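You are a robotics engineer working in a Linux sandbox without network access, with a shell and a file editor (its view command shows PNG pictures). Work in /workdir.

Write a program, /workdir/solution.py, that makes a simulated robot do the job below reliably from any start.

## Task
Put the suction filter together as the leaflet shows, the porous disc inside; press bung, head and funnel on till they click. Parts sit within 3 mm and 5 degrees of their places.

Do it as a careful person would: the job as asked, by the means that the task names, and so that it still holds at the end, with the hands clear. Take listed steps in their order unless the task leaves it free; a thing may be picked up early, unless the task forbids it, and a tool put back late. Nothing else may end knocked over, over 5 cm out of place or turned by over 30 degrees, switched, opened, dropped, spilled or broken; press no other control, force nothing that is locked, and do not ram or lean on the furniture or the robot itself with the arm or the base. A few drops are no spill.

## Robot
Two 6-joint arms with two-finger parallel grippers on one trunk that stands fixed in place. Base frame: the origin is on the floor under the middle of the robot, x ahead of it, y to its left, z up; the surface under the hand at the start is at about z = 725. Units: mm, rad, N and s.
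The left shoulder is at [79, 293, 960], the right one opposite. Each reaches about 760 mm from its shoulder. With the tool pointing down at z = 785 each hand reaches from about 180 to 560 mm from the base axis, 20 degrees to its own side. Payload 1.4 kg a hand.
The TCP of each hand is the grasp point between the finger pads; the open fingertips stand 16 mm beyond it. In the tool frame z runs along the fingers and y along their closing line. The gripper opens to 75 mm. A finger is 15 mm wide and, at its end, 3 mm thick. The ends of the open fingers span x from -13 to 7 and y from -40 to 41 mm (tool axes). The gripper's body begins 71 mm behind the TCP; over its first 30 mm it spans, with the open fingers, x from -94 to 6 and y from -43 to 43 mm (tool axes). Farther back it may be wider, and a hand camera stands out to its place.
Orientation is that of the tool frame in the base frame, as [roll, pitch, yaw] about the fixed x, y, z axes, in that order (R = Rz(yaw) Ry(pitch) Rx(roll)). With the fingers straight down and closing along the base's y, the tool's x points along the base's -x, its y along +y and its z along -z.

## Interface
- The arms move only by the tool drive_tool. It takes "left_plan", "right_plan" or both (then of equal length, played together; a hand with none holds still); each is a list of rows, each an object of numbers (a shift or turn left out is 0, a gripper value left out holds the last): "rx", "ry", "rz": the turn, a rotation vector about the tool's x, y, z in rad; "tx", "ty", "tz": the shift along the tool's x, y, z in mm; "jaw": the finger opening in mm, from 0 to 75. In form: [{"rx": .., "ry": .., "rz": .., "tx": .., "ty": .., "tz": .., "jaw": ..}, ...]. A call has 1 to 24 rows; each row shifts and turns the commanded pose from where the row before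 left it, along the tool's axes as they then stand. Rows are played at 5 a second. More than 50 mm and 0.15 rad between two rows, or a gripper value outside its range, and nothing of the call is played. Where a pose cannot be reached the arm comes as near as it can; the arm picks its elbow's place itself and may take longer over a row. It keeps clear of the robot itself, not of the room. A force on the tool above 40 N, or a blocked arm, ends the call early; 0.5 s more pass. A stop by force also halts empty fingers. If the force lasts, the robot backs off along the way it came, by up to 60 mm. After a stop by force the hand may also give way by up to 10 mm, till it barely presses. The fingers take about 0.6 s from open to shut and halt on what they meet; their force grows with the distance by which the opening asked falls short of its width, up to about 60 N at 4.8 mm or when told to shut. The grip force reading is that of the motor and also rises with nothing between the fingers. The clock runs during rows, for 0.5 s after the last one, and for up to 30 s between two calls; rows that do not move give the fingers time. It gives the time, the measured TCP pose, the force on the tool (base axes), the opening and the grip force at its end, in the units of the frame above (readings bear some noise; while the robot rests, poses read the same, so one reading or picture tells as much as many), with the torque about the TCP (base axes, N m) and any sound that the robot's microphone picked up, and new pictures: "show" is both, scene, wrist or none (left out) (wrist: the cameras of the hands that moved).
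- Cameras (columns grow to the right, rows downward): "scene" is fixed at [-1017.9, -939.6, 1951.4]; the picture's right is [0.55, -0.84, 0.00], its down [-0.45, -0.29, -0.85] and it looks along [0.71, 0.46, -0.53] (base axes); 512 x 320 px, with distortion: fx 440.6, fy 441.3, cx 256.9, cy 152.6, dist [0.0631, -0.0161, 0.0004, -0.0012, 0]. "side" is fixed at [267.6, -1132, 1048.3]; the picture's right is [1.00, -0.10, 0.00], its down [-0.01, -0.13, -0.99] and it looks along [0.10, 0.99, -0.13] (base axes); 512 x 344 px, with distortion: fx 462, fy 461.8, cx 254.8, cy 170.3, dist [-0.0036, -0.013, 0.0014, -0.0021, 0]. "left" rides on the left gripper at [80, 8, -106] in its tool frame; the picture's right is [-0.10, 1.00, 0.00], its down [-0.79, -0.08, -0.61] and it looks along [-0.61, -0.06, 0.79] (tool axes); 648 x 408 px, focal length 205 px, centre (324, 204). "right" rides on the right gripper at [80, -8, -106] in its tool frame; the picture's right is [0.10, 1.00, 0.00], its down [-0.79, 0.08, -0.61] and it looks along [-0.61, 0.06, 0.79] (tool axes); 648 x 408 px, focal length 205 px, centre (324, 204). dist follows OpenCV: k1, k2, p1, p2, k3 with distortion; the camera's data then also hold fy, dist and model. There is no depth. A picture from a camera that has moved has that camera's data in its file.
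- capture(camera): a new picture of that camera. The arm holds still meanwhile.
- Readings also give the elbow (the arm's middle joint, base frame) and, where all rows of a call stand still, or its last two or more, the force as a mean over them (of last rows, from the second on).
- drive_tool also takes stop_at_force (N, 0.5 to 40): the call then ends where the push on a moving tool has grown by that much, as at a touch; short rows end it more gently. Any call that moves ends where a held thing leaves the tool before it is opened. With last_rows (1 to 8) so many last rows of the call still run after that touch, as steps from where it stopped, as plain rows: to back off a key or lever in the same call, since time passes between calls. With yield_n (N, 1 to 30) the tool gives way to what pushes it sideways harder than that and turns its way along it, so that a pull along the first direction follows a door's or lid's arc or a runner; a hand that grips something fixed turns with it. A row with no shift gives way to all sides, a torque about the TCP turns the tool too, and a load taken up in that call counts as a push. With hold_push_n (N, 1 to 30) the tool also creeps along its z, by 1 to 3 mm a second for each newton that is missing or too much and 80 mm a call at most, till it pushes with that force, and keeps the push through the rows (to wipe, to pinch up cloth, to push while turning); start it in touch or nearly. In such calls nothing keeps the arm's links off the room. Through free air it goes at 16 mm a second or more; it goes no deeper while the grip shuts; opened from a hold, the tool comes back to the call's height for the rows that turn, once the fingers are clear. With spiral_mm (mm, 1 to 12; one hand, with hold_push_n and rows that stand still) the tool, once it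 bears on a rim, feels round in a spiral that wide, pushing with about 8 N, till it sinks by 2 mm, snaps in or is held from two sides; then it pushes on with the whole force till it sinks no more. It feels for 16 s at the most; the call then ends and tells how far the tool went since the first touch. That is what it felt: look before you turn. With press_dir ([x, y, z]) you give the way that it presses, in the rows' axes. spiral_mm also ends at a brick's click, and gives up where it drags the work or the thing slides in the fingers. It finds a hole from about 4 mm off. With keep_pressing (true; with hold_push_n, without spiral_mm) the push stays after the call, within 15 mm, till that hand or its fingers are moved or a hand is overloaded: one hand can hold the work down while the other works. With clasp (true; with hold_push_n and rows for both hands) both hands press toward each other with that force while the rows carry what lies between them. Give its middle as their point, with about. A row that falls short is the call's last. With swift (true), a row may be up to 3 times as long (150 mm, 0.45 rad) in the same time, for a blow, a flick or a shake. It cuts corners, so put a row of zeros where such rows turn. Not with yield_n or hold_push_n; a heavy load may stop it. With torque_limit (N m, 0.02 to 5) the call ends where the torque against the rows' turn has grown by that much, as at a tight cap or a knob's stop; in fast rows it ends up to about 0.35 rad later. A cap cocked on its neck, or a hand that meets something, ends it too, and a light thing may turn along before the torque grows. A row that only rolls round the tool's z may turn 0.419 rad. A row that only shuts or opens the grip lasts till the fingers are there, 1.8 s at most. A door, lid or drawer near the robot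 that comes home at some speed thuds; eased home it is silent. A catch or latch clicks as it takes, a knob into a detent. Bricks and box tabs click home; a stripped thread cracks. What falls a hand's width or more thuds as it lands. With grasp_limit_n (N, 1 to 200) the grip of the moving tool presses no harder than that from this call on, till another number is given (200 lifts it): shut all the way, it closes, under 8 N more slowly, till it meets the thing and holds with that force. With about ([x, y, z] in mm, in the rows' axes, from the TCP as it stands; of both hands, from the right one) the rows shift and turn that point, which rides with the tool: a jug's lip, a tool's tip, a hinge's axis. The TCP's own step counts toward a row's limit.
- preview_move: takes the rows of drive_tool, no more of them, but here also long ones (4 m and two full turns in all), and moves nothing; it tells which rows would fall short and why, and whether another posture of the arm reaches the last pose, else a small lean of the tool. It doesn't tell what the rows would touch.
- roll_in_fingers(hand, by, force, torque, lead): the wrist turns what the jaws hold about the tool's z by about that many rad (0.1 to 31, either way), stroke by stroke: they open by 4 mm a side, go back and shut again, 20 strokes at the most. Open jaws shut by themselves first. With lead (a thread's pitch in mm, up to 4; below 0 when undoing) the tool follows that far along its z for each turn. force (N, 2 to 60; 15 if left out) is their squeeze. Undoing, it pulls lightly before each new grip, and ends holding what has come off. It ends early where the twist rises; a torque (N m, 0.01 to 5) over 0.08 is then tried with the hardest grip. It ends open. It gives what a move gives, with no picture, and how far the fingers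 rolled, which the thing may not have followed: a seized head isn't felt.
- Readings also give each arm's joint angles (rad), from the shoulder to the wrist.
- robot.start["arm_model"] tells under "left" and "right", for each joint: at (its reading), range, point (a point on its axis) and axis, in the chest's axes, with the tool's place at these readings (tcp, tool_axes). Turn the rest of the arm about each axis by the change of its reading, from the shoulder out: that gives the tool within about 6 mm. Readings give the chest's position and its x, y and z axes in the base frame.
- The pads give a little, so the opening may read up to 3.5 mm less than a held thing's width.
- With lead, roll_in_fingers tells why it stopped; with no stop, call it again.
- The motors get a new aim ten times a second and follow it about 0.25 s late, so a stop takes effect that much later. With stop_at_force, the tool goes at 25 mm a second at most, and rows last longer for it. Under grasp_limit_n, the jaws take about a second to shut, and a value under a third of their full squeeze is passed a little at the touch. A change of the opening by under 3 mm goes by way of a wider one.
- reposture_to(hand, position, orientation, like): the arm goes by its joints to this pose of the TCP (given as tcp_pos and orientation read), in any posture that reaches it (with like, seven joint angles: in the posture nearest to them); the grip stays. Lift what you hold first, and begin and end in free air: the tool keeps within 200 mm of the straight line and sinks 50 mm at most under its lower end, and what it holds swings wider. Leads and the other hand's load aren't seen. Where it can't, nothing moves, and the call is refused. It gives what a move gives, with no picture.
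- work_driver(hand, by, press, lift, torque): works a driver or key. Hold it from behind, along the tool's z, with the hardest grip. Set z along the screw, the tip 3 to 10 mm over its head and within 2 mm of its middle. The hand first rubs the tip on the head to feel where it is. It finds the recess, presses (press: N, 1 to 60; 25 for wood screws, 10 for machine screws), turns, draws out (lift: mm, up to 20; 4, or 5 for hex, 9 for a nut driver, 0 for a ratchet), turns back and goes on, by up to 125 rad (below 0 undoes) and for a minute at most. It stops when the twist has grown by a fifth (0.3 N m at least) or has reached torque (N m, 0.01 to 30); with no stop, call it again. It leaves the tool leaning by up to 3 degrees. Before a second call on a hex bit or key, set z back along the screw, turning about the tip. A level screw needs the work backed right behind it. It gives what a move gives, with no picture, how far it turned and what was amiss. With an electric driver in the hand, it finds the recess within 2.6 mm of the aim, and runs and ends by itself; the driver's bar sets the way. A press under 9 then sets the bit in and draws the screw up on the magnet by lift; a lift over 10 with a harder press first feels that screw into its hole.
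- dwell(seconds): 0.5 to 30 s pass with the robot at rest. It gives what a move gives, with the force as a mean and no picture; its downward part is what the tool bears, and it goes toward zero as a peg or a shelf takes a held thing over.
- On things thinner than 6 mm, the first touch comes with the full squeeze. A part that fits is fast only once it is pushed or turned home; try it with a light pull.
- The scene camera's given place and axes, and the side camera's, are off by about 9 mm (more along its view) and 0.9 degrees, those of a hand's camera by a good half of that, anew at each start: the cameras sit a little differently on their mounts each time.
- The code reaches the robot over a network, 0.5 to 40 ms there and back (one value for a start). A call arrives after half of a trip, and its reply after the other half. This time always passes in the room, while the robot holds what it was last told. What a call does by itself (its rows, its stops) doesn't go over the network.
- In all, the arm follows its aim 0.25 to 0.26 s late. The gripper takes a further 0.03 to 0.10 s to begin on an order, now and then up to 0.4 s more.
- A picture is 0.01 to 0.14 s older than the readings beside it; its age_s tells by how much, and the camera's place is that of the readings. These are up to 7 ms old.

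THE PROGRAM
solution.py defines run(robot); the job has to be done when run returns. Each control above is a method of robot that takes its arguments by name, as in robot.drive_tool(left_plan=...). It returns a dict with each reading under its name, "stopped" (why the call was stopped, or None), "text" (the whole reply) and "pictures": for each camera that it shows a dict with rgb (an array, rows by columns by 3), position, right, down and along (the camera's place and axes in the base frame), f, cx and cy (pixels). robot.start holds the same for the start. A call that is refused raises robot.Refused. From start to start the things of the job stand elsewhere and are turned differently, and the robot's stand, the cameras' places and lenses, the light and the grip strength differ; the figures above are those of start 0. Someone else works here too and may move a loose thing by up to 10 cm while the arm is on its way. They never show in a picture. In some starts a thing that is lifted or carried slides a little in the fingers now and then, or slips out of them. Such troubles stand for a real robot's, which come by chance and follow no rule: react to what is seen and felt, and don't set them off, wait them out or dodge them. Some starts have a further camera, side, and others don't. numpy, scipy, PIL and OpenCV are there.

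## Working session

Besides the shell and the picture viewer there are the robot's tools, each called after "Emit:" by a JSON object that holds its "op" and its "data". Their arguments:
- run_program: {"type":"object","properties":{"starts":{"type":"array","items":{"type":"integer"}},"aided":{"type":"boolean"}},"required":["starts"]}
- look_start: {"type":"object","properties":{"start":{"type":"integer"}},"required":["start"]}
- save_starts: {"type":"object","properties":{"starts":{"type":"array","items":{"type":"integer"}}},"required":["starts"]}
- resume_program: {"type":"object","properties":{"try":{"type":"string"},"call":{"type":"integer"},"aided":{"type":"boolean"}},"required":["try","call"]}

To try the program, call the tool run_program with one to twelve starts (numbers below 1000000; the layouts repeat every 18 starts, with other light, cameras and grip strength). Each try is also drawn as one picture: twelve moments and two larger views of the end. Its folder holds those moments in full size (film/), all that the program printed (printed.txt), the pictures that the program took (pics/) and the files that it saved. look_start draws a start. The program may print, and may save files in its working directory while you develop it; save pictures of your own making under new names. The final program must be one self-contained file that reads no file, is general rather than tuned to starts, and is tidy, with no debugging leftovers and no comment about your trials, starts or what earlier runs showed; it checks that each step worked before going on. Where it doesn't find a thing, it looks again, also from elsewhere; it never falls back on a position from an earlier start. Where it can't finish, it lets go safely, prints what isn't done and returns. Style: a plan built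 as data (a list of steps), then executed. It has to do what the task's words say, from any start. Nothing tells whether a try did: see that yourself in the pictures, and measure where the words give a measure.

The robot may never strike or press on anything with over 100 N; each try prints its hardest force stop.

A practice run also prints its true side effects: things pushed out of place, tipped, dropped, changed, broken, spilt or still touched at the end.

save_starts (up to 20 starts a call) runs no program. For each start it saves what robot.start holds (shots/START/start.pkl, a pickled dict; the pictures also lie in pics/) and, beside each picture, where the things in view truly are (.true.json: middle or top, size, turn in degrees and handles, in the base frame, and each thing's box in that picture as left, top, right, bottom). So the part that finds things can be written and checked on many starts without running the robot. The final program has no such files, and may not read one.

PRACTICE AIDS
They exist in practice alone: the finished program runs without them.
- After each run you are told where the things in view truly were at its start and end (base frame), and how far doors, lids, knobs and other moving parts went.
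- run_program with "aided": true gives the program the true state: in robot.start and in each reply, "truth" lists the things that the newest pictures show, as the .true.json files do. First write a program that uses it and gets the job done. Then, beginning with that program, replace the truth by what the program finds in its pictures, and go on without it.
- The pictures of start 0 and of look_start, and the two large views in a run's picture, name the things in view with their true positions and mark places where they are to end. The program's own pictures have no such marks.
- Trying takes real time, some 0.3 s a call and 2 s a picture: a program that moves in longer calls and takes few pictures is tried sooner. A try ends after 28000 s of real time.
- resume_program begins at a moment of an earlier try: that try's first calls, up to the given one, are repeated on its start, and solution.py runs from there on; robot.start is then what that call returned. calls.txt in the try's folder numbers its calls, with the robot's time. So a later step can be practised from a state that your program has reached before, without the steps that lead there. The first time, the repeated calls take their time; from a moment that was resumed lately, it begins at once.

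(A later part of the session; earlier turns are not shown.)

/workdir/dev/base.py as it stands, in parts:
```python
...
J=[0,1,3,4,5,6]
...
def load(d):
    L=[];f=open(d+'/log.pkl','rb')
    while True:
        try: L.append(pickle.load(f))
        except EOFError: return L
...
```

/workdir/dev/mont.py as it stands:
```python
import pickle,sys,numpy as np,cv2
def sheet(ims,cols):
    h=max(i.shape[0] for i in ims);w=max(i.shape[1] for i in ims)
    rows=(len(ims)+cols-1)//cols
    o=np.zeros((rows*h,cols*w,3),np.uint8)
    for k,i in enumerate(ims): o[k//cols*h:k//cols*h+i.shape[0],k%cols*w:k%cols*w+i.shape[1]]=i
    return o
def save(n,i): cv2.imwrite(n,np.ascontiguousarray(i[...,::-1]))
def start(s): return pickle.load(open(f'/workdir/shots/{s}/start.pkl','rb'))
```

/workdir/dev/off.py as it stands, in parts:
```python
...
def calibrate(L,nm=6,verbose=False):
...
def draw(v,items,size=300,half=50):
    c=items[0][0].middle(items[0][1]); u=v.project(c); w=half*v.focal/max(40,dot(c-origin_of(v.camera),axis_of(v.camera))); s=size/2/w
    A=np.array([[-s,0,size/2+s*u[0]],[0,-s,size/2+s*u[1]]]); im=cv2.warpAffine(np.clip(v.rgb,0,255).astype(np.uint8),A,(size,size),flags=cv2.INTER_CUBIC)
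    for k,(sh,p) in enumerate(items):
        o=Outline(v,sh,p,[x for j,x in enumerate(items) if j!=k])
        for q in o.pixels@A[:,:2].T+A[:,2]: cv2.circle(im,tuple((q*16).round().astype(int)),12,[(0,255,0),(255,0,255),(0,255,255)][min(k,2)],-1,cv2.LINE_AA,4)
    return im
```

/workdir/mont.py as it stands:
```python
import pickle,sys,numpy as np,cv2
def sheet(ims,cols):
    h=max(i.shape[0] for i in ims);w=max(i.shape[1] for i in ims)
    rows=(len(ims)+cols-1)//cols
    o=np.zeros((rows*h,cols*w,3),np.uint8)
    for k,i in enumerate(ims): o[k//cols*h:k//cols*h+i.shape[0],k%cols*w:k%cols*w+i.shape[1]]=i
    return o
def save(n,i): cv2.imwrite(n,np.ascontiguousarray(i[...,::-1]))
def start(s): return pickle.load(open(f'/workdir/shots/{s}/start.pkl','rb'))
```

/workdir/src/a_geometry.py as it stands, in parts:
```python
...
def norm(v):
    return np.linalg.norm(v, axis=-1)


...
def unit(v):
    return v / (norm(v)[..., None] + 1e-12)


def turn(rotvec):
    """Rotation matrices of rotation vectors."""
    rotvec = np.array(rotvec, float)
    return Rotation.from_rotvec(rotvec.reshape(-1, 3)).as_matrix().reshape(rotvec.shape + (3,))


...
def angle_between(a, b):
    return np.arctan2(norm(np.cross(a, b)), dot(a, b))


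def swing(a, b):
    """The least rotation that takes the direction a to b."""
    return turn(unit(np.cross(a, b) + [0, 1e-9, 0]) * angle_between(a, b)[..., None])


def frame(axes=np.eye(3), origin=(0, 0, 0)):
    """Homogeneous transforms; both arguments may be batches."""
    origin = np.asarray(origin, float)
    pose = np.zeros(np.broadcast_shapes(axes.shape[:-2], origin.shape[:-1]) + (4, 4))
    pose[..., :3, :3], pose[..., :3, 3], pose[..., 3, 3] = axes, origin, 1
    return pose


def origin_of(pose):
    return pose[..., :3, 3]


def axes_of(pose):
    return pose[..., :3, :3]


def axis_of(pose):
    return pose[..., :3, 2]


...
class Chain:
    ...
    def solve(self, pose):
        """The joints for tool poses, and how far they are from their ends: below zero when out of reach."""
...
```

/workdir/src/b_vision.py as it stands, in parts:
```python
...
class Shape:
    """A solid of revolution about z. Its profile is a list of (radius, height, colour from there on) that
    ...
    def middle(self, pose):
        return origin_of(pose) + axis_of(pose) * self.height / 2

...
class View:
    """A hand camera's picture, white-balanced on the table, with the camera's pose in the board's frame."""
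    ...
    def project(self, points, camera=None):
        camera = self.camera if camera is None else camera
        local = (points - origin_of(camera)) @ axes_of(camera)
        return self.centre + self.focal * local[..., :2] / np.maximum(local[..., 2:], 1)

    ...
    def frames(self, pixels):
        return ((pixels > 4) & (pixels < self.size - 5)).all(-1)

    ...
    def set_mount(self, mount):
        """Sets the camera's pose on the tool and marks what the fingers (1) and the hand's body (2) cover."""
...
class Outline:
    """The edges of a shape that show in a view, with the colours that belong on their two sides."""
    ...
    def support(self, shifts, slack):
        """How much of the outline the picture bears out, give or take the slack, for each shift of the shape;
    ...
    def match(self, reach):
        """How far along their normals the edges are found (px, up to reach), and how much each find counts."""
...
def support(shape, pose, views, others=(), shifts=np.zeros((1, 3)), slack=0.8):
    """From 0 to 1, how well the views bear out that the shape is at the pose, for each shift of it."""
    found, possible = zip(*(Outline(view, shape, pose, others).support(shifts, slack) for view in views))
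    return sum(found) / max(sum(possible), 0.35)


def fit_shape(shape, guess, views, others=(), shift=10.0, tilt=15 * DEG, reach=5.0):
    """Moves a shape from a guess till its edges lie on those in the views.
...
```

```bash
cd /workdir/dev && rm -f cal1.pkl && cat > t2.py <<'E'
from off import *
NAMES={'bung':'rubber bung','head':'filter head','disc':'porous disc','funnel':'filter funnel','lid':'funnel lid','foot':'suction foot'}
D={}
for s in (3,11,13,14):
    L=load(f'../runs/004_start{s}')[:-4]
    V,C,b=calibrate(L)
    T={}
    for n,k,r in L:
        for t in r.get('truth') or []: T.setdefault(t['name'],t)
    vs=V['left']+V['right']
    for v in vs: v.colours=None; v.rgb=None
    D[s]=(vs,T)
    print(s,len(vs))
    for t in T.values(): print(t)
pickle.dump(D,open('d4.pkl','wb'))
E
python t2.py
```

```text
3 41
{'name': 'porous disc', 'centre': [233.0, 133.0, 731.0], 'size': [40.0, 40.0, 12.0], 'yaw': 70.0, 'tilt': 0, 'foot_top_z': [725.0, 737.0]}
{'name': 'funnel lid', 'centre': [315.0, -282.0, 747.0], 'size': [58.0, 58.0, 28.0], 'yaw': 150.0, 'tilt': 0, 'foot_top_z': [733.0, 761.0]}
{'name': 'rubber bung', 'centre': [400.0, 55.0, 747.0], 'size': [44.0, 42.0, 29.0], 'yaw': 158.0, 'tilt': 0, 'foot_top_z': [733.0, 762.0]}
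{'name': 'filter head', 'centre': [455.0, -230.0, 761.0], 'size': [56.0, 56.0, 56.0], 'yaw': -164.0, 'tilt': 0, 'foot_top_z': [733.0, 789.0]}
{'name': 'filter funnel', 'centre': [226.0, -75.0, 762.0], 'size': [56.0, 56.0, 75.0], 'yaw': 8.0, 'tilt': 0, 'foot_top_z': [725.0, 800.0]}
{'name': 'suction foot', 'centre': [407.0, -60.0, 762.0], 'size': [140.0, 104.0, 58.0], 'yaw': -90.0, 'tilt': 0, 'foot_top_z': [733.0, 791.0]}
{'name': 'filter set board', 'centre': [380.0, -60.0, 743.0], 'size': [500.0, 230.0, 36.0], 'yaw': -90.0, 'tilt': 0, 'foot_top_z': [725.0, 761.0]}
{'name': 'suction filter leaflet', 'centre': [658.0, -128.0, 858.0], 'size': [420.0, 193.0, 265.0], 'yaw': -87.0, 'tilt': 0, 'foot_top_z': [725.0, 990.0]}
{'name': 'folded teal t-shirt', 'centre': [374.0, -619.0, 754.0], 'size': [286.0, 372.0, 20.0], 'yaw': -89.0, 'tilt': 0, 'foot_top_z': [745.0, 764.0]}
{'name': 'teal t-shirt', 'centre': [706.0, -602.0, 772.0], 'corners': [[614.0, -534.0, 771.0], [636.0, -736.0, 739.0], [816.0, -674.0, 739.0], [755.0, -515.0, 805.0]], 'top_z': 867.0, 'own_corners': [[614.0, -613.0, 732.0], [717.0, -587.0, 732.0], [623.0, -714.0, 744.0], [637.0, -543.0, 730.0]], 'lies_open': 0.11, 'neck': [816.0, -634.0, 734.0]}
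{'name': 'blue basket', 'centre': [715.0, -620.0, 767.0], 'size': [280.0, 235.0, 85.0], 'yaw': -90.0, 'tilt': 0, 'foot_top_z': [725.0, 810.0]}
11 41
{'name': 'porous disc', 'centre': [510.0, 181.0, 735.0], 'size': [40.0, 40.0, 12.0], 'yaw': 88.0, 'tilt': 14, 'foot_top_z': [725.0, 746.0]}
{'name': 'funnel lid', 'centre': [420.0, -181.0, 747.0], 'size': [58.0, 58.0, 28.0], 'yaw': 93.0, 'tilt': 0, 'foot_top_z': [733.0, 761.0]}
{'name': 'rubber bung', 'centre': [241.0, 83.0, 744.0], 'size': [44.0, 42.0, 29.0], 'yaw': -87.0, 'tilt': 68, 'foot_top_z': [719.0, 769.0]}
{'name': 'filter head', 'centre': [283.0, -19.0, 761.0], 'size': [56.0, 56.0, 56.0], 'yaw': 51.0, 'tilt': 0, 'foot_top_z': [733.0, 789.0]}
{'name': 'filter funnel', 'centre': [327.0, 225.0, 770.0], 'size': [56.0, 56.0, 75.0], 'yaw': 117.0, 'tilt': 0, 'foot_top_z': [733.0, 808.0]}
{'name': 'suction foot', 'centre': [407.0, 40.0, 762.0], 'size': [140.0, 104.0, 58.0], 'yaw': -90.0, 'tilt': 0, 'foot_top_z': [733.0, 791.0]}
{'name': 'filter set board', 'centre': [380.0, 40.0, 743.0], 'size': [500.0, 230.0, 36.0], 'yaw': -90.0, 'tilt': 0, 'foot_top_z': [725.0, 761.0]}
{'name': 'suction filter leaflet', 'centre': [689.0, 62.0, 858.0], 'size': [420.0, 193.0, 265.0], 'yaw': -88.0, 'tilt': 0, 'foot_top_z': [725.0, 990.0]}
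{'name': 'folded teal t-shirt', 'centre': [374.0, -519.0, 754.0], 'size': [286.0, 372.0, 20.0], 'yaw': -89.0, 'tilt': 0, 'foot_top_z': [745.0, 764.0]}
{'name': 'teal t-shirt', 'centre': [706.0, -502.0, 772.0], 'corners': [[614.0, -433.0, 771.0], [637.0, -636.0, 739.0], [816.0, -574.0, 739.0], [755.0, -415.0, 805.0]], 'top_z': 867.0, 'own_corners': [[614.0, -512.0, 732.0], [717.0, -487.0, 732.0], [623.0, -614.0, 744.0], [638.0, -443.0, 730.0]], 'lies_open': 0.11, 'neck': [816.0, -534.0, 734.0]}
{'name': 'blue basket', 'centre': [715.0, -520.0, 767.0], 'size': [280.0, 235.0, 85.0], 'yaw': -90.0, 'tilt': 0, 'foot_top_z': [725.0, 810.0]}
13 40
{'name': 'porous disc', 'centre': [297.0, 137.0, 735.0], 'size': [40.0, 40.0, 12.0], 'yaw': 133.0, 'tilt': 13, 'foot_top_z': [723.0, 747.0]}
{'name': 'funnel lid', 'centre': [351.0, -165.0, 747.0], 'size': [58.0, 58.0, 28.0], 'yaw': -143.0, 'tilt': 0, 'foot_top_z': [733.0, 761.0]}
{'name': 'rubber bung', 'centre': [507.0, 217.0, 747.0], 'size': [44.0, 42.0, 29.0], 'yaw': 104.0, 'tilt': 0, 'foot_top_z': [733.0, 762.0]}
{'name': 'filter head', 'centre': [317.0, -70.0, 761.0], 'size': [56.0, 56.0, 56.0], 'yaw': -163.0, 'tilt': 0, 'foot_top_z': [733.0, 789.0]}
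{'name': 'filter funnel', 'centre': [447.0, 108.0, 770.0], 'size': [56.0, 56.0, 75.0], 'yaw': 77.0, 'tilt': 0, 'foot_top_z': [733.0, 808.0]}
{'name': 'filter set board', 'centre': [430.0, -10.0, 743.0], 'size': [500.0, 230.0, 36.0], 'yaw': -90.0, 'tilt': 0, 'foot_top_z': [725.0, 761.0]}
{'name': 'suction foot', 'centre': [457.0, -10.0, 762.0], 'size': [140.0, 104.0, 58.0], 'yaw': -90.0, 'tilt': 0, 'foot_top_z': [733.0, 791.0]}
{'name': 'folded teal t-shirt', 'centre': [424.0, -569.0, 754.0], 'size': [286.0, 372.0, 20.0], 'yaw': -89.0, 'tilt': 0, 'foot_top_z': [745.0, 764.0]}
{'name': 'suction filter leaflet', 'centre': [740.0, -31.0, 858.0], 'size': [420.0, 193.0, 265.0], 'yaw': -95.0, 'tilt': 0, 'foot_top_z': [725.0, 990.0]}
{'name': 'sieve set board', 'centre': [655.0, -10.0, 424.0], 'size': [736.0, 300.0, 8.0], 'yaw': -90.0, 'tilt': 0, 'foot_top_z': [420.0, 428.0]}
{'name': 'sieve pan', 'centre': [580.0, -320.0, 447.0], 'size': [106.0, 106.0, 38.0], 'yaw': -90.0, 'tilt': 0, 'foot_top_z': [428.0, 466.0]}
14 40
{'name': 'porous disc', 'centre': [321.0, 113.0, 739.0], 'size': [40.0, 40.0, 12.0], 'yaw': 100.0, 'tilt': 0, 'foot_top_z': [733.0, 745.0]}
{'name': 'funnel lid', 'centre': [375.0, -312.0, 747.0], 'size': [58.0, 58.0, 28.0], 'yaw': 14.0, 'tilt': 0, 'foot_top_z': [733.0, 761.0]}
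{'name': 'rubber bung', 'centre': [395.0, 132.0, 747.0], 'size': [44.0, 42.0, 29.0], 'yaw': 132.0, 'tilt': 0, 'foot_top_z': [733.0, 762.0]}
{'name': 'filter head', 'centre': [469.0, 83.0, 761.0], 'size': [56.0, 56.0, 56.0], 'yaw': 174.0, 'tilt': 0, 'foot_top_z': [733.0, 789.0]}
{'name': 'filter funnel', 'centre': [318.0, -136.0, 770.0], 'size': [56.0, 56.0, 75.0], 'yaw': -85.0, 'tilt': 0, 'foot_top_z': [733.0, 808.0]}
{'name': 'suction foot', 'centre': [457.0, -110.0, 762.0], 'size': [140.0, 104.0, 58.0], 'yaw': -90.0, 'tilt': 0, 'foot_top_z': [733.0, 791.0]}
{'name': 'filter set board', 'centre': [430.0, -110.0, 743.0], 'size': [500.0, 230.0, 36.0], 'yaw': -90.0, 'tilt': 0, 'foot_top_z': [725.0, 761.0]}
{'name': 'suction filter leaflet', 'centre': [694.0, -133.0, 858.0], 'size': [420.0, 193.0, 265.0], 'yaw': -84.0, 'tilt': 0, 'foot_top_z': [725.0, 990.0]}
{'name': 'folded teal t-shirt', 'centre': [424.0, -669.0, 754.0], 'size': [286.0, 372.0, 20.0], 'yaw': -89.0, 'tilt': 0, 'foot_top_z': [745.0, 764.0]}
{'name': 'sieve set board', 'centre': [655.0, -110.0, 424.0], 'size': [736.0, 300.0, 8.0], 'yaw': -90.0, 'tilt': 0, 'foot_top_z': [420.0, 428.0]}
{'name': 'sieve pan', 'centre': [580.0, -420.0, 447.0], 'size': [106.0, 106.0, 38.0], 'yaw': -90.0, 'tilt': 0, 'foot_top_z': [428.0, 466.0]}
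```

```bash
cd /workdir/dev && cat >> off.py <<'E'
NAMES={'bung':'rubber bung','head':'filter head','disc':'porous disc','funnel':'filter funnel','lid':'funnel lid','foot':'suction foot'}
def revive(v):
    w=View(dict(f=v.focal,cx=v.centre[0]+.5,cy=v.centre[1]+.5,rgb=v.raw),v.read,v.jaw,v.side); w.set_mount(v.mount); w.camera=v.camera; w.i=v.i; w.h=v.h; w.sighting=v.sighting
    return w
def tpos(T,name):
    b=T['filter set board']['centre']; return np.array(T[NAMES[name]]['centre'])-[b[0],b[1],725]
E
cat > t3.py <<'E'
from off import *
D=pickle.load(open('d4.pkl','rb'))
name=sys.argv[1]; half=float(sys.argv[2])
ims=[]
for s,(vs,T) in D.items():
    c=tpos(T,name)
    ok=[v for v in vs if v.frames(v.project(c)) and dot(c-origin_of(v.camera),axis_of(v.camera))>30]
    ok.sort(key=lambda v:norm(origin_of(v.camera)-c))
    for v in ok[:3]:
        v=revive(v); u=v.project(c); size=400; w=half*v.focal/dot(c-origin_of(v.camera),axis_of(v.camera)); k=size/2/w
        A=np.array([[-k,0,size/2+k*u[0]],[0,-k,size/2+k*u[1]]]); ims.append(cv2.warpAffine(np.clip(v.rgb,0,255).astype(np.uint8),A,(size,size),flags=cv2.INTER_CUBIC))
save('../v/a.png',sheet(ims,4))
E
python t3.py head 48
```

```text
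(no output)
```

View /workdir/v/a.png

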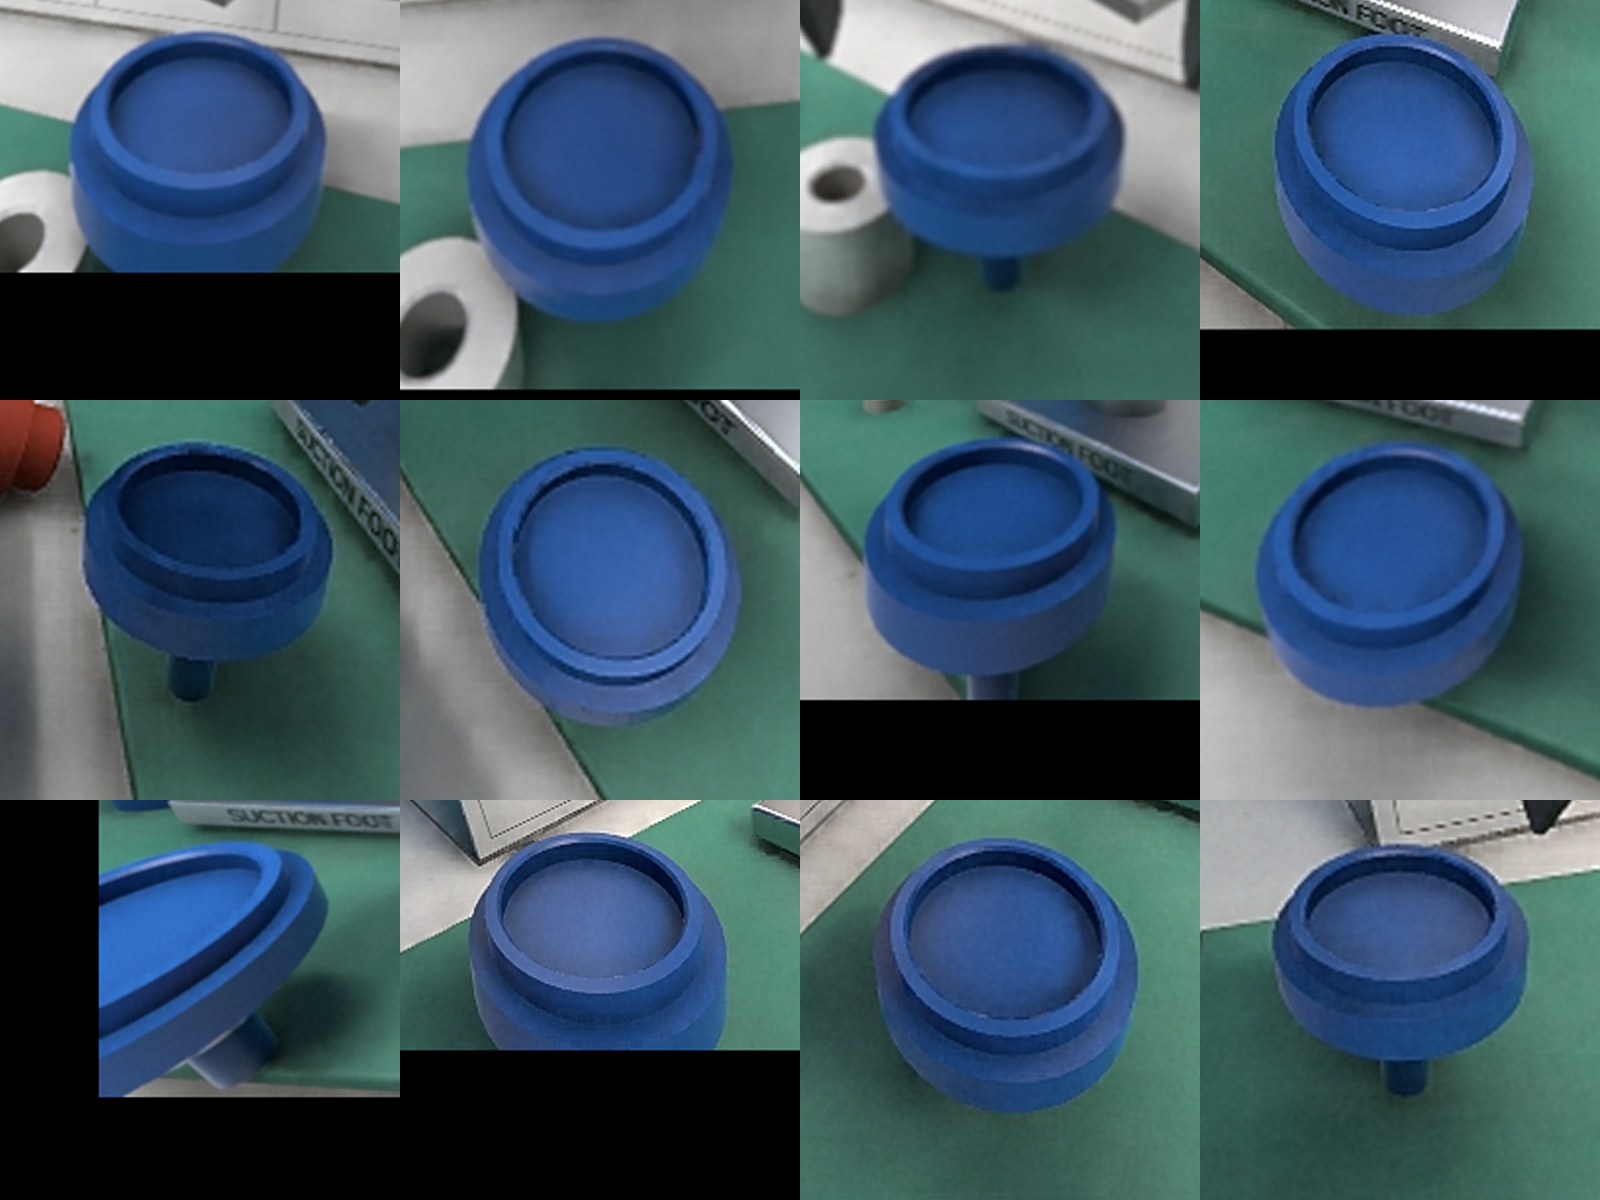

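```bash
cd /workdir/dev && cat > t4.py <<'E'
from off import *
D=pickle.load(open('d4.pkl','rb'))
P=dict(
bung=[(5.5,0,RED),(15,0,RED),(15,15,RED),(21,15,RED),(21,29,RED),(7,29,RED),(5.5,27,RED)],
head=[(0,0,BLUE),(6,0,BLUE),(6,36,BLUE),(28,36,BLUE),(28,50,BLUE),(23.5,50,BLUE),(23.5,56,BLUE),(20.5,56,BLUE),(20.5,50,BLUE),(0,50,BLUE)],
disc=[(0,0,CREAM),(20,0,CREAM),(20,12,CREAM),(0,12,CREAM)],
funnel=[(24,0,BLUE),(28,0,BLUE),(28,8,WHITE),(28,75,WHITE),(24,75,WHITE)],
lid=[(0,0,YELLOW),(23,0,YELLOW),(23,6,YELLOW),(29,6,YELLOW),(29,10,YELLOW),(8,10,YELLOW),(8,28,YELLOW),(0,28,YELLOW)],
foot=[(15.5,14,STEEL),(22,14,STEEL),(22,58,STEEL),(17,58,STEEL),(15.5,56,STEEL)])
exec(open('prof.py').read())
name=sys.argv[1]; half=float(sys.argv[2]); iters=int(sys.argv[3])
prof=np.array(P[name],float); sh=Shape(*prof)
sets=[]
for s,(vs,T) in D.items():
    c=tpos(T,name); t=T[NAMES[name]]
    ok=[v for v in vs if v.frames(v.project(c)) and dot(c-origin_of(v.camera),axis_of(v.camera))>30]
    ok.sort(key=lambda v:norm(origin_of(v.camera)-c)); ok=[revive(v) for v in ok[:8]]
    g=frame(origin=c-UP*sh.height/2)
    if t['tilt']>1:
        hy=[frame(swing(UP,a),c-a*sh.height/2) for a in [turn(UP*y*DEG)@turn([0,t['tilt']*DEG,0])@UP for y in range(0,360,15)]]
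        g=max(hy,key=lambda p:support(sh,p,ok,slack=2)[0])
    t0=time.time(); p=fit_shape(sh,g,ok); t1=time.time()
    print(s,sh.middle(p)-c,angle_between(axis_of(p),UP)/DEG,t['tilt'],support(sh,p,ok),t1-t0,time.time()-t1)
    sets.append([ok,p,[p]*len(ok)])
for it in range(iters):
    n=len(prof); H=np.eye(2*n)*3.; g=np.zeros(2*n); cnt=np.zeros(n)
    for S in sets:
        ok,p,ps=S; p=S[1]=fit_shape(sh,p,ok,reach=2); S[2]=ps=[fit_shape(sh,p,[v],shift=.5,tilt=.2*DEG,reach=1.5) for v in ok]
        # unknowns: shape, shared pose, per view shift
        m=2*n+6+3*len(ok); A=np.zeros((m,m)); b=np.zeros(m)
        for k,(v,q) in enumerate(zip(ok,ps)):
            o=Outline(v,sh,q)
            if len(o.points)<8: continue
            miss,w=o.match(max(2,1.5*o.scale)); loc=(o.points-origin_of(q))@axes_of(q); rz=np.c_[norm(loc[:,:2]),loc[:,2]]
            d=norm(rz[:,None]-sh.corners); J=np.zeros((len(rz),m)); rad=unit(loc*[1,1,0])@axes_of(q).T
            idx=d.argmin(1); rim=d.min(1)<1e-3
            wall=abs(rz[:,:1]-sh.corners[:,0])*10+d; idx=np.where(rim,idx,wall.argmin(1))
            J[np.arange(len(J)),2*idx]=dot(o.slopes,rad); J[np.arange(len(J)),2*idx+1]=o.slopes@axis_of(q)*rim
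            J[:,2*n:2*n+6]=np.c_[np.cross(o.points-origin_of(q),o.slopes),o.slopes]; J[:,2*n+6+3*k:2*n+9+3*k]=o.slopes
            w=w/(1+(miss/.8)**2); miss=miss+o.slopes@(origin_of(q)-origin_of(p)); A+=(J.T*w)@J; b+=(J.T*w)@miss; np.add.at(cnt,idx,w*rim)
        A[2*n:,2*n:]+=np.diag(np.r_[[1]*3,[.01]*3,[8]*(3*len(ok))])
        K=A[:2*n,2*n:]@np.linalg.inv(A[2*n:,2*n:]); H+=A[:2*n,:2*n]-K@A[2*n:,:2*n]; g+=b[:2*n]-K@b[2*n:]
    # tie equal values
    flat=prof[:,:2].ravel(); keys=sorted({(i%2,round(x,6)) for i,x in enumerate(flat) if not(i%2==0 and x==0) and not(i%2==1 and x==sh.height)})
    M=np.array([[float((i%2,round(x,6))==k) for k in keys] for i,x in enumerate(flat)])
    d=np.linalg.solve(M.T@H@M,M.T@g); prof[:,:2]+=(M@d).reshape(-1,2); sh=Shape(*prof)
    print(prof[:,:2].round(1).tolist(),cnt.round())
save('../v/a.png',sheet([draw(v,[(sh,q)],400,half) for ok,p,ps in sets for v,q in list(zip(ok,ps))[:3]],4))
E
touch prof.py; python t4.py head 48 6
```

```text
3 [-0.29  0.25  1.67] 0.9453144154589419 0 [0.6] 0.09554815292358398 0.009141921997070312
11 [-0.55 -0.08  0.37] 0.2994544605652103 0 [0.69] 0.09982585906982422 0.010019779205322266
13 [-0.87  0.29  0.7 ] 0.5476024255748622 0 [0.66] 0.10271215438842773 0.009485483169555664
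14 [ 0.51 -0.07  0.54] 1.1540582759015636 0 [0.61] 0.10376906394958496 0.009719371795654297
[[0.0, 0.8], [5.7, 0.8], [5.7, 36.3], [27.9, 36.3], [27.9, 50.2], [23.7, 50.2], [23.7, 56.0], [20.5, 56.0], [20.5, 50.2], [0.0, 50.2]] [  0.  35.   0.  40. 526. 317. 632. 434. 361.   0.]
[[0.0, 1.1], [5.6, 1.1], [5.6, 36.6], [27.9, 36.6], [27.9, 50.3], [23.7, 50.3], [23.7, 56.0], [20.5, 56.0], [20.5, 50.3], [0.0, 50.3]] [  0.  56.   0.  43. 539. 319. 675. 460. 367.   0.]
[[0.0, 1.3], [5.6, 1.3], [5.6, 37.0], [27.9, 37.0], [27.9, 50.3], [23.7, 50.3], [23.7, 56.0], [20.6, 56.0], [20.6, 50.3], [0.0, 50.3]] [  0.  64.   0.  48. 531. 320. 672. 466. 368.   0.]
[[0.0, 1.4], [5.6, 1.4], [5.6, 37.4], [27.9, 37.4], [27.9, 50.3], [23.7, 50.3], [23.7, 56.0], [20.6, 56.0], [20.6, 50.3], [0.0, 50.3]] [  0.  66.   0.  56. 530. 321. 671. 468. 368.   0.]
[[0.0, 1.4], [5.6, 1.4], [5.6, 37.8], [27.9, 37.8], [27.9, 50.3], [23.8, 50.3], [23.8, 56.0], [20.6, 56.0], [20.6, 50.3], [0.0, 50.3]] [  0.  66.   0.  68. 530. 321. 670. 469. 368.   0.]
[[0.0, 1.4], [5.6, 1.4], [5.6, 38.5], [27.9, 38.5], [27.9, 50.3], [23.8, 50.3], [23.8, 56.0], [20.6, 56.0], [20.6, 50.3], [0.0, 50.3]] [  0.  65.   0.  85. 528. 320. 669. 469. 368.   0.]
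```

View /workdir/v/a.png

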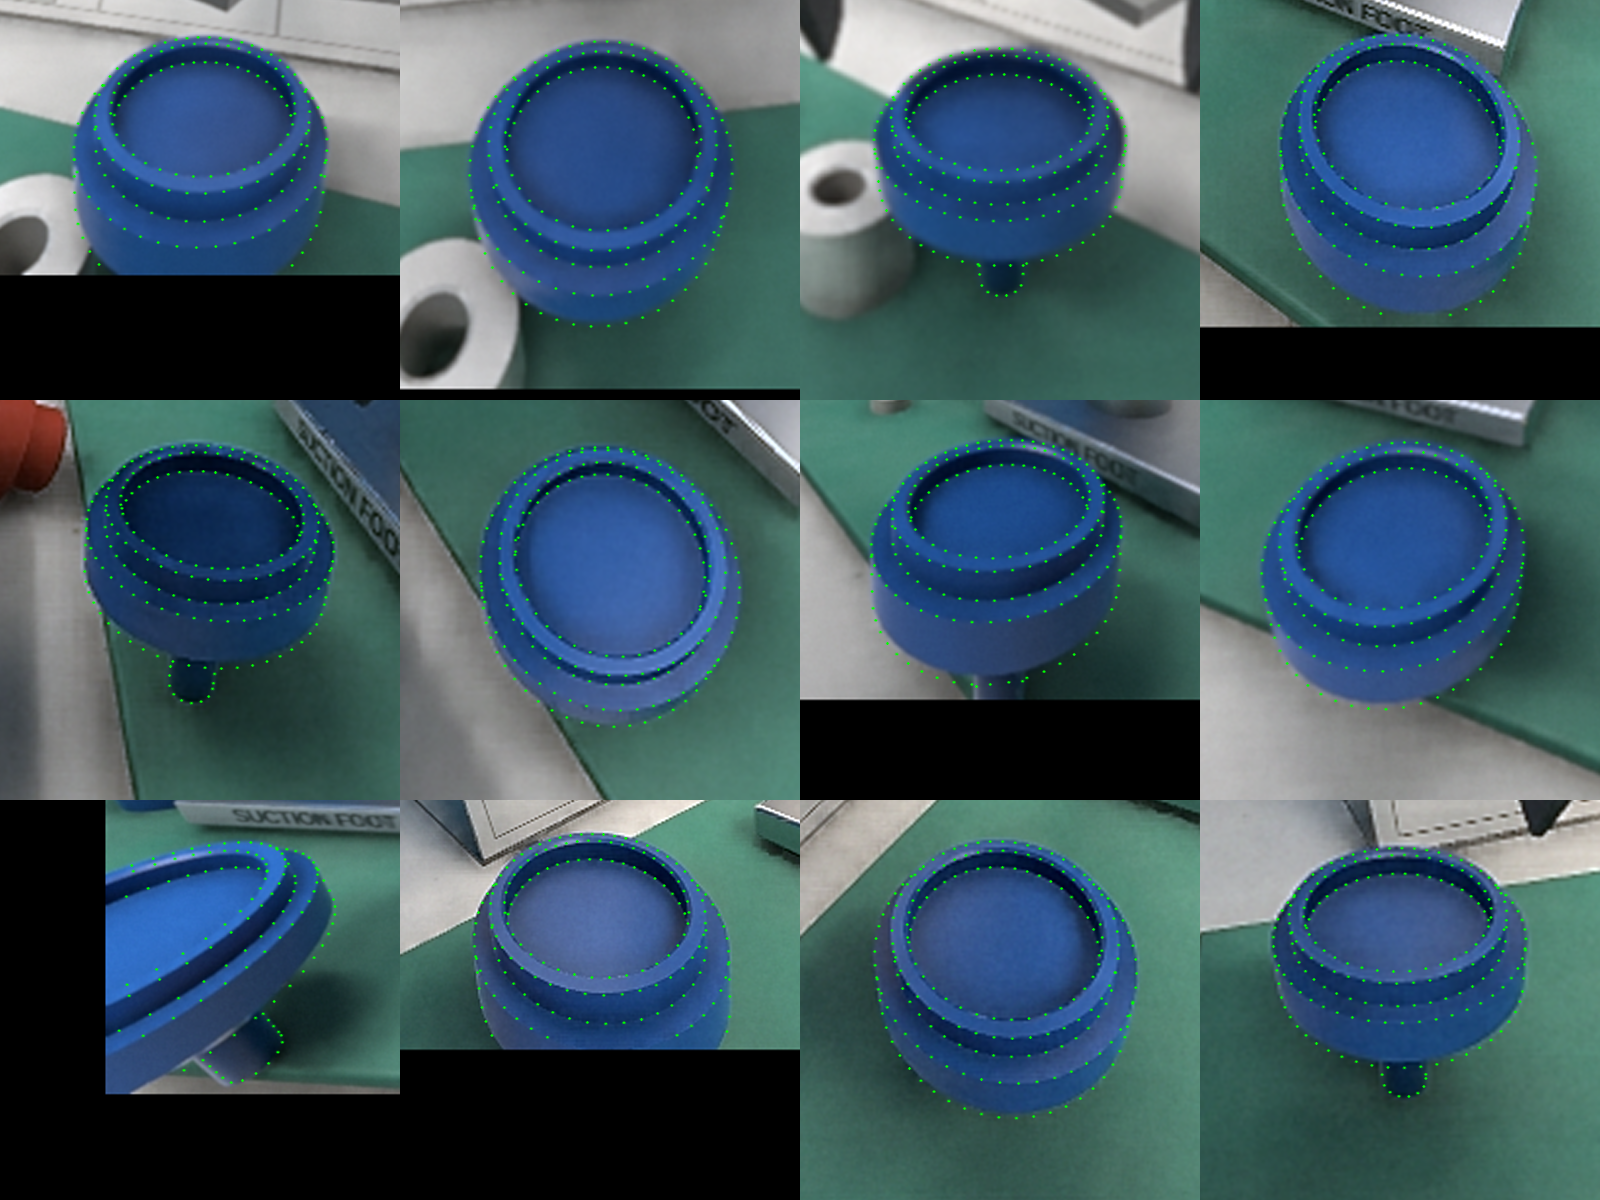

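```bash
cd /workdir/dev && cat > prof.py <<'E'
P['head']=[(0,0,BLUE),(5.5,0,BLUE),(5.5,40,BLUE),(28,40,BLUE),(28,50,BLUE),(23.7,50,BLUE),(23.7,56,BLUE),(20.6,56,BLUE),(20.6,50.01,BLUE),(0,50.01,BLUE)]
E
python t4.py head 48 4; python t4.py bung 36 8
```

```text
3 [-0.5   0.14  1.77] 0.5083757828875651 0 [0.67] 0.11587405204772949 0.009531736373901367
11 [-0.64 -0.03  0.45] 0.194990335392841 0 [0.81] 0.10061049461364746 0.009694814682006836
13 [-0.91  0.26  0.73] 0.4286278587227838 0 [0.76] 0.10355567932128906 0.009502649307250977
14 [ 0.32 -0.02  0.54] 0.7127411951622104 0 [0.69] 0.10202646255493164 0.0093231201171875
[[0.0, 0.8], [5.5, 0.8], [5.5, 40.1], [27.9, 40.1], [27.9, 50.2], [23.7, 50.2], [23.7, 56.0], [20.6, 56.0], [20.6, 50.2], [0.0, 50.2]] [  0.  52.   0. 315. 551. 320. 697. 412. 369.   0.]
[[0.0, 1.2], [5.5, 1.2], [5.5, 40.2], [27.9, 40.2], [27.9, 50.3], [23.7, 50.3], [23.7, 56.0], [20.6, 56.0], [20.6, 50.3], [0.0, 50.3]] [  0.  65.   0. 311. 534. 319. 694. 446. 367.   0.]
[[0.0, 1.4], [5.5, 1.4], [5.5, 40.2], [28.0, 40.2], [28.0, 50.3], [23.7, 50.3], [23.7, 56.0], [20.5, 56.0], [20.5, 50.4], [0.0, 50.4]] [  0.  68.   0. 311. 535. 320. 678. 461. 369.   0.]
[[0.0, 1.5], [5.5, 1.5], [5.5, 40.2], [28.0, 40.2], [28.0, 50.3], [23.7, 50.3], [23.7, 56.0], [20.5, 56.0], [20.5, 50.4], [0.0, 50.4]] [  0.  69.   0. 310. 538. 321. 665. 472. 373.   0.]
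3 [-0.91  0.04  2.07] 2.743174719375908 0 [0.68] 0.08747196197509766 0.007469892501831055
11 [-1.02 -0.18  1.19] 67.23423565635107 68 [0.68] 0.07447504997253418 0.0074329376220703125
13 [-0.72  0.96  2.16] 2.404756079805557 0 [0.63] 0.07067060470581055 0.006735801696777344
14 [-0.94  0.61  1.89] 2.502545243327747 0 [0.76] 0.07044649124145508 0.006638526916503906
[[5.8, 0.9], [15.4, 0.9], [15.4, 15.6], [21.6, 15.6], [21.6, 29.0], [7.2, 29.0], [5.8, 27.4]] [  3. 151.   9. 239. 554. 190. 110.]
[[6.2, 1.4], [15.7, 1.4], [15.7, 15.9], [22.0, 15.9], [22.0, 29.0], [7.4, 29.0], [6.2, 27.4]] [  1. 177.   8. 312. 741. 191. 158.]
[[6.3, 1.6], [15.9, 1.6], [15.9, 15.9], [22.0, 15.9], [22.0, 29.0], [7.6, 29.0], [6.3, 27.4]] [  2. 191.   9. 325. 825. 202. 196.]
[[6.3, 1.7], [15.9, 1.7], [15.9, 15.9], [22.1, 15.9], [22.1, 29.0], [7.6, 29.0], [6.3, 27.4]] [  2. 196.   9. 334. 852. 226. 199.]
[[6.3, 1.8], [15.9, 1.8], [15.9, 15.9], [22.1, 15.9], [22.1, 29.0], [7.7, 29.0], [6.3, 27.4]] [  2. 197.   9. 332. 851. 228. 201.]
[[6.3, 1.8], [16.0, 1.8], [16.0, 15.9], [22.1, 15.9], [22.1, 29.0], [7.7, 29.0], [6.3, 27.4]] [  2. 197.   9. 331. 852. 230. 202.]
[[6.3, 1.8], [16.0, 1.8], [16.0, 15.9], [22.1, 15.9], [22.1, 29.0], [7.7, 29.0], [6.3, 27.4]] [  2. 198.   9. 332. 851. 230. 202.]
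[[6.3, 1.8], [16.0, 1.8], [16.0, 15.9], [22.1, 15.9], [22.1, 29.0], [7.7, 29.0], [6.3, 27.4]] [  2. 198.   9. 332. 851. 230. 203.]
```

View /workdir/v/a.png

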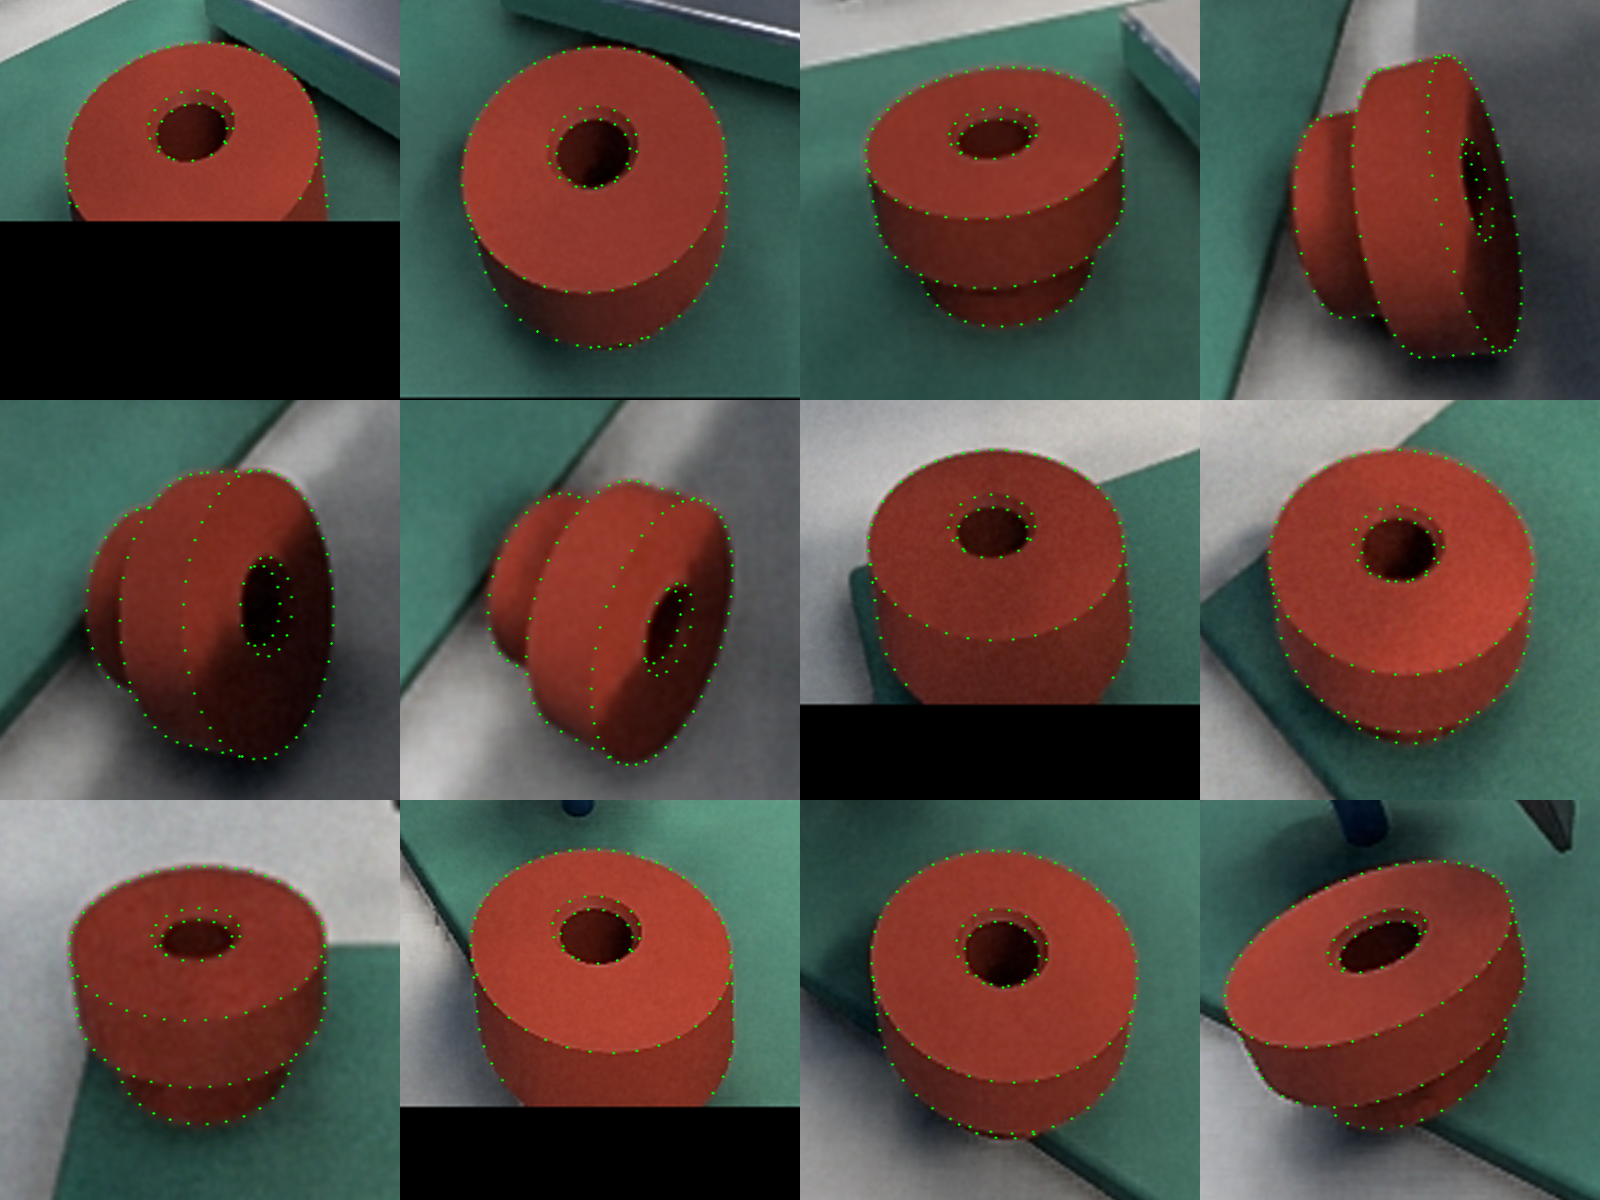

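```bash
cd /workdir/dev && python t4.py disc 32 5; cp ../v/a.png ../v/b.png; python t4.py funnel 70 6
```

```text
3 [-1.33  0.22  0.33] 3.2335368266058038 0 [0.62] 0.05889487266540527 0.006772041320800781
11 [0.53 0.2  1.02] 12.829126515675826 14 [0.7] 0.05617213249206543 0.005692720413208008
13 [-0.69  0.15 -0.13] 13.574637621782655 13 [0.72] 0.056542158126831055 0.0053157806396484375
14 [-0.36 -0.02 -1.24] 1.5280268425998145 0 [0.75] 0.059461116790771484 0.008925676345825195
[[0.0, 0.6], [19.9, 0.6], [19.9, 12.0], [0.0, 12.0]] [  0. 164. 571.   0.]
[[0.0, 1.3], [20.0, 1.3], [20.0, 12.0], [0.0, 12.0]] [  0. 192. 560.   0.]
[[0.0, 1.7], [20.0, 1.7], [20.0, 12.0], [0.0, 12.0]] [  0. 242. 571.   0.]
[[0.0, 1.8], [20.0, 1.8], [20.0, 12.0], [0.0, 12.0]] [  0. 252. 577.   0.]
[[0.0, 1.8], [20.0, 1.8], [20.0, 12.0], [0.0, 12.0]] [  0. 252. 578.   0.]
3 [-0.74  0.42  0.78] 0.45554945806374925 0 [0.75] 0.09903550148010254 0.008485794067382812
11 [-0.52  0.15  1.38] 0.36206300788471163 0 [0.84] 0.10573124885559082 0.008106708526611328
13 [-0.32 -0.4   1.23] 0.3088085206098482 0 [0.72] 0.10846877098083496 0.008741140365600586
14 [-0.52 -0.09  0.76] 0.5874054840481747 0 [0.83] 0.09420466423034668 0.008470773696899414
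[[24.1, 0.1], [28.1, 0.1], [28.1, 8.9], [28.1, 75.0], [24.1, 75.0]] [ 99. 303. 153. 946. 772.]
[[24.2, 0.2], [28.1, 0.2], [28.1, 9.5], [28.1, 75.0], [24.2, 75.0]] [103. 290. 158. 936. 785.]
[[24.2, 0.3], [28.1, 0.3], [28.1, 10.0], [28.1, 75.0], [24.2, 75.0]] [106. 288. 164. 924. 798.]
[[24.2, 0.4], [28.2, 0.4], [28.2, 10.3], [28.2, 75.0], [24.2, 75.0]] [107. 285. 166. 913. 804.]
[[24.2, 0.4], [28.2, 0.4], [28.2, 10.5], [28.2, 75.0], [24.2, 75.0]] [105. 286. 167. 908. 807.]
[[24.2, 0.4], [28.2, 0.4], [28.2, 10.6], [28.2, 75.0], [24.2, 75.0]] [105. 287. 169. 907. 809.]
```

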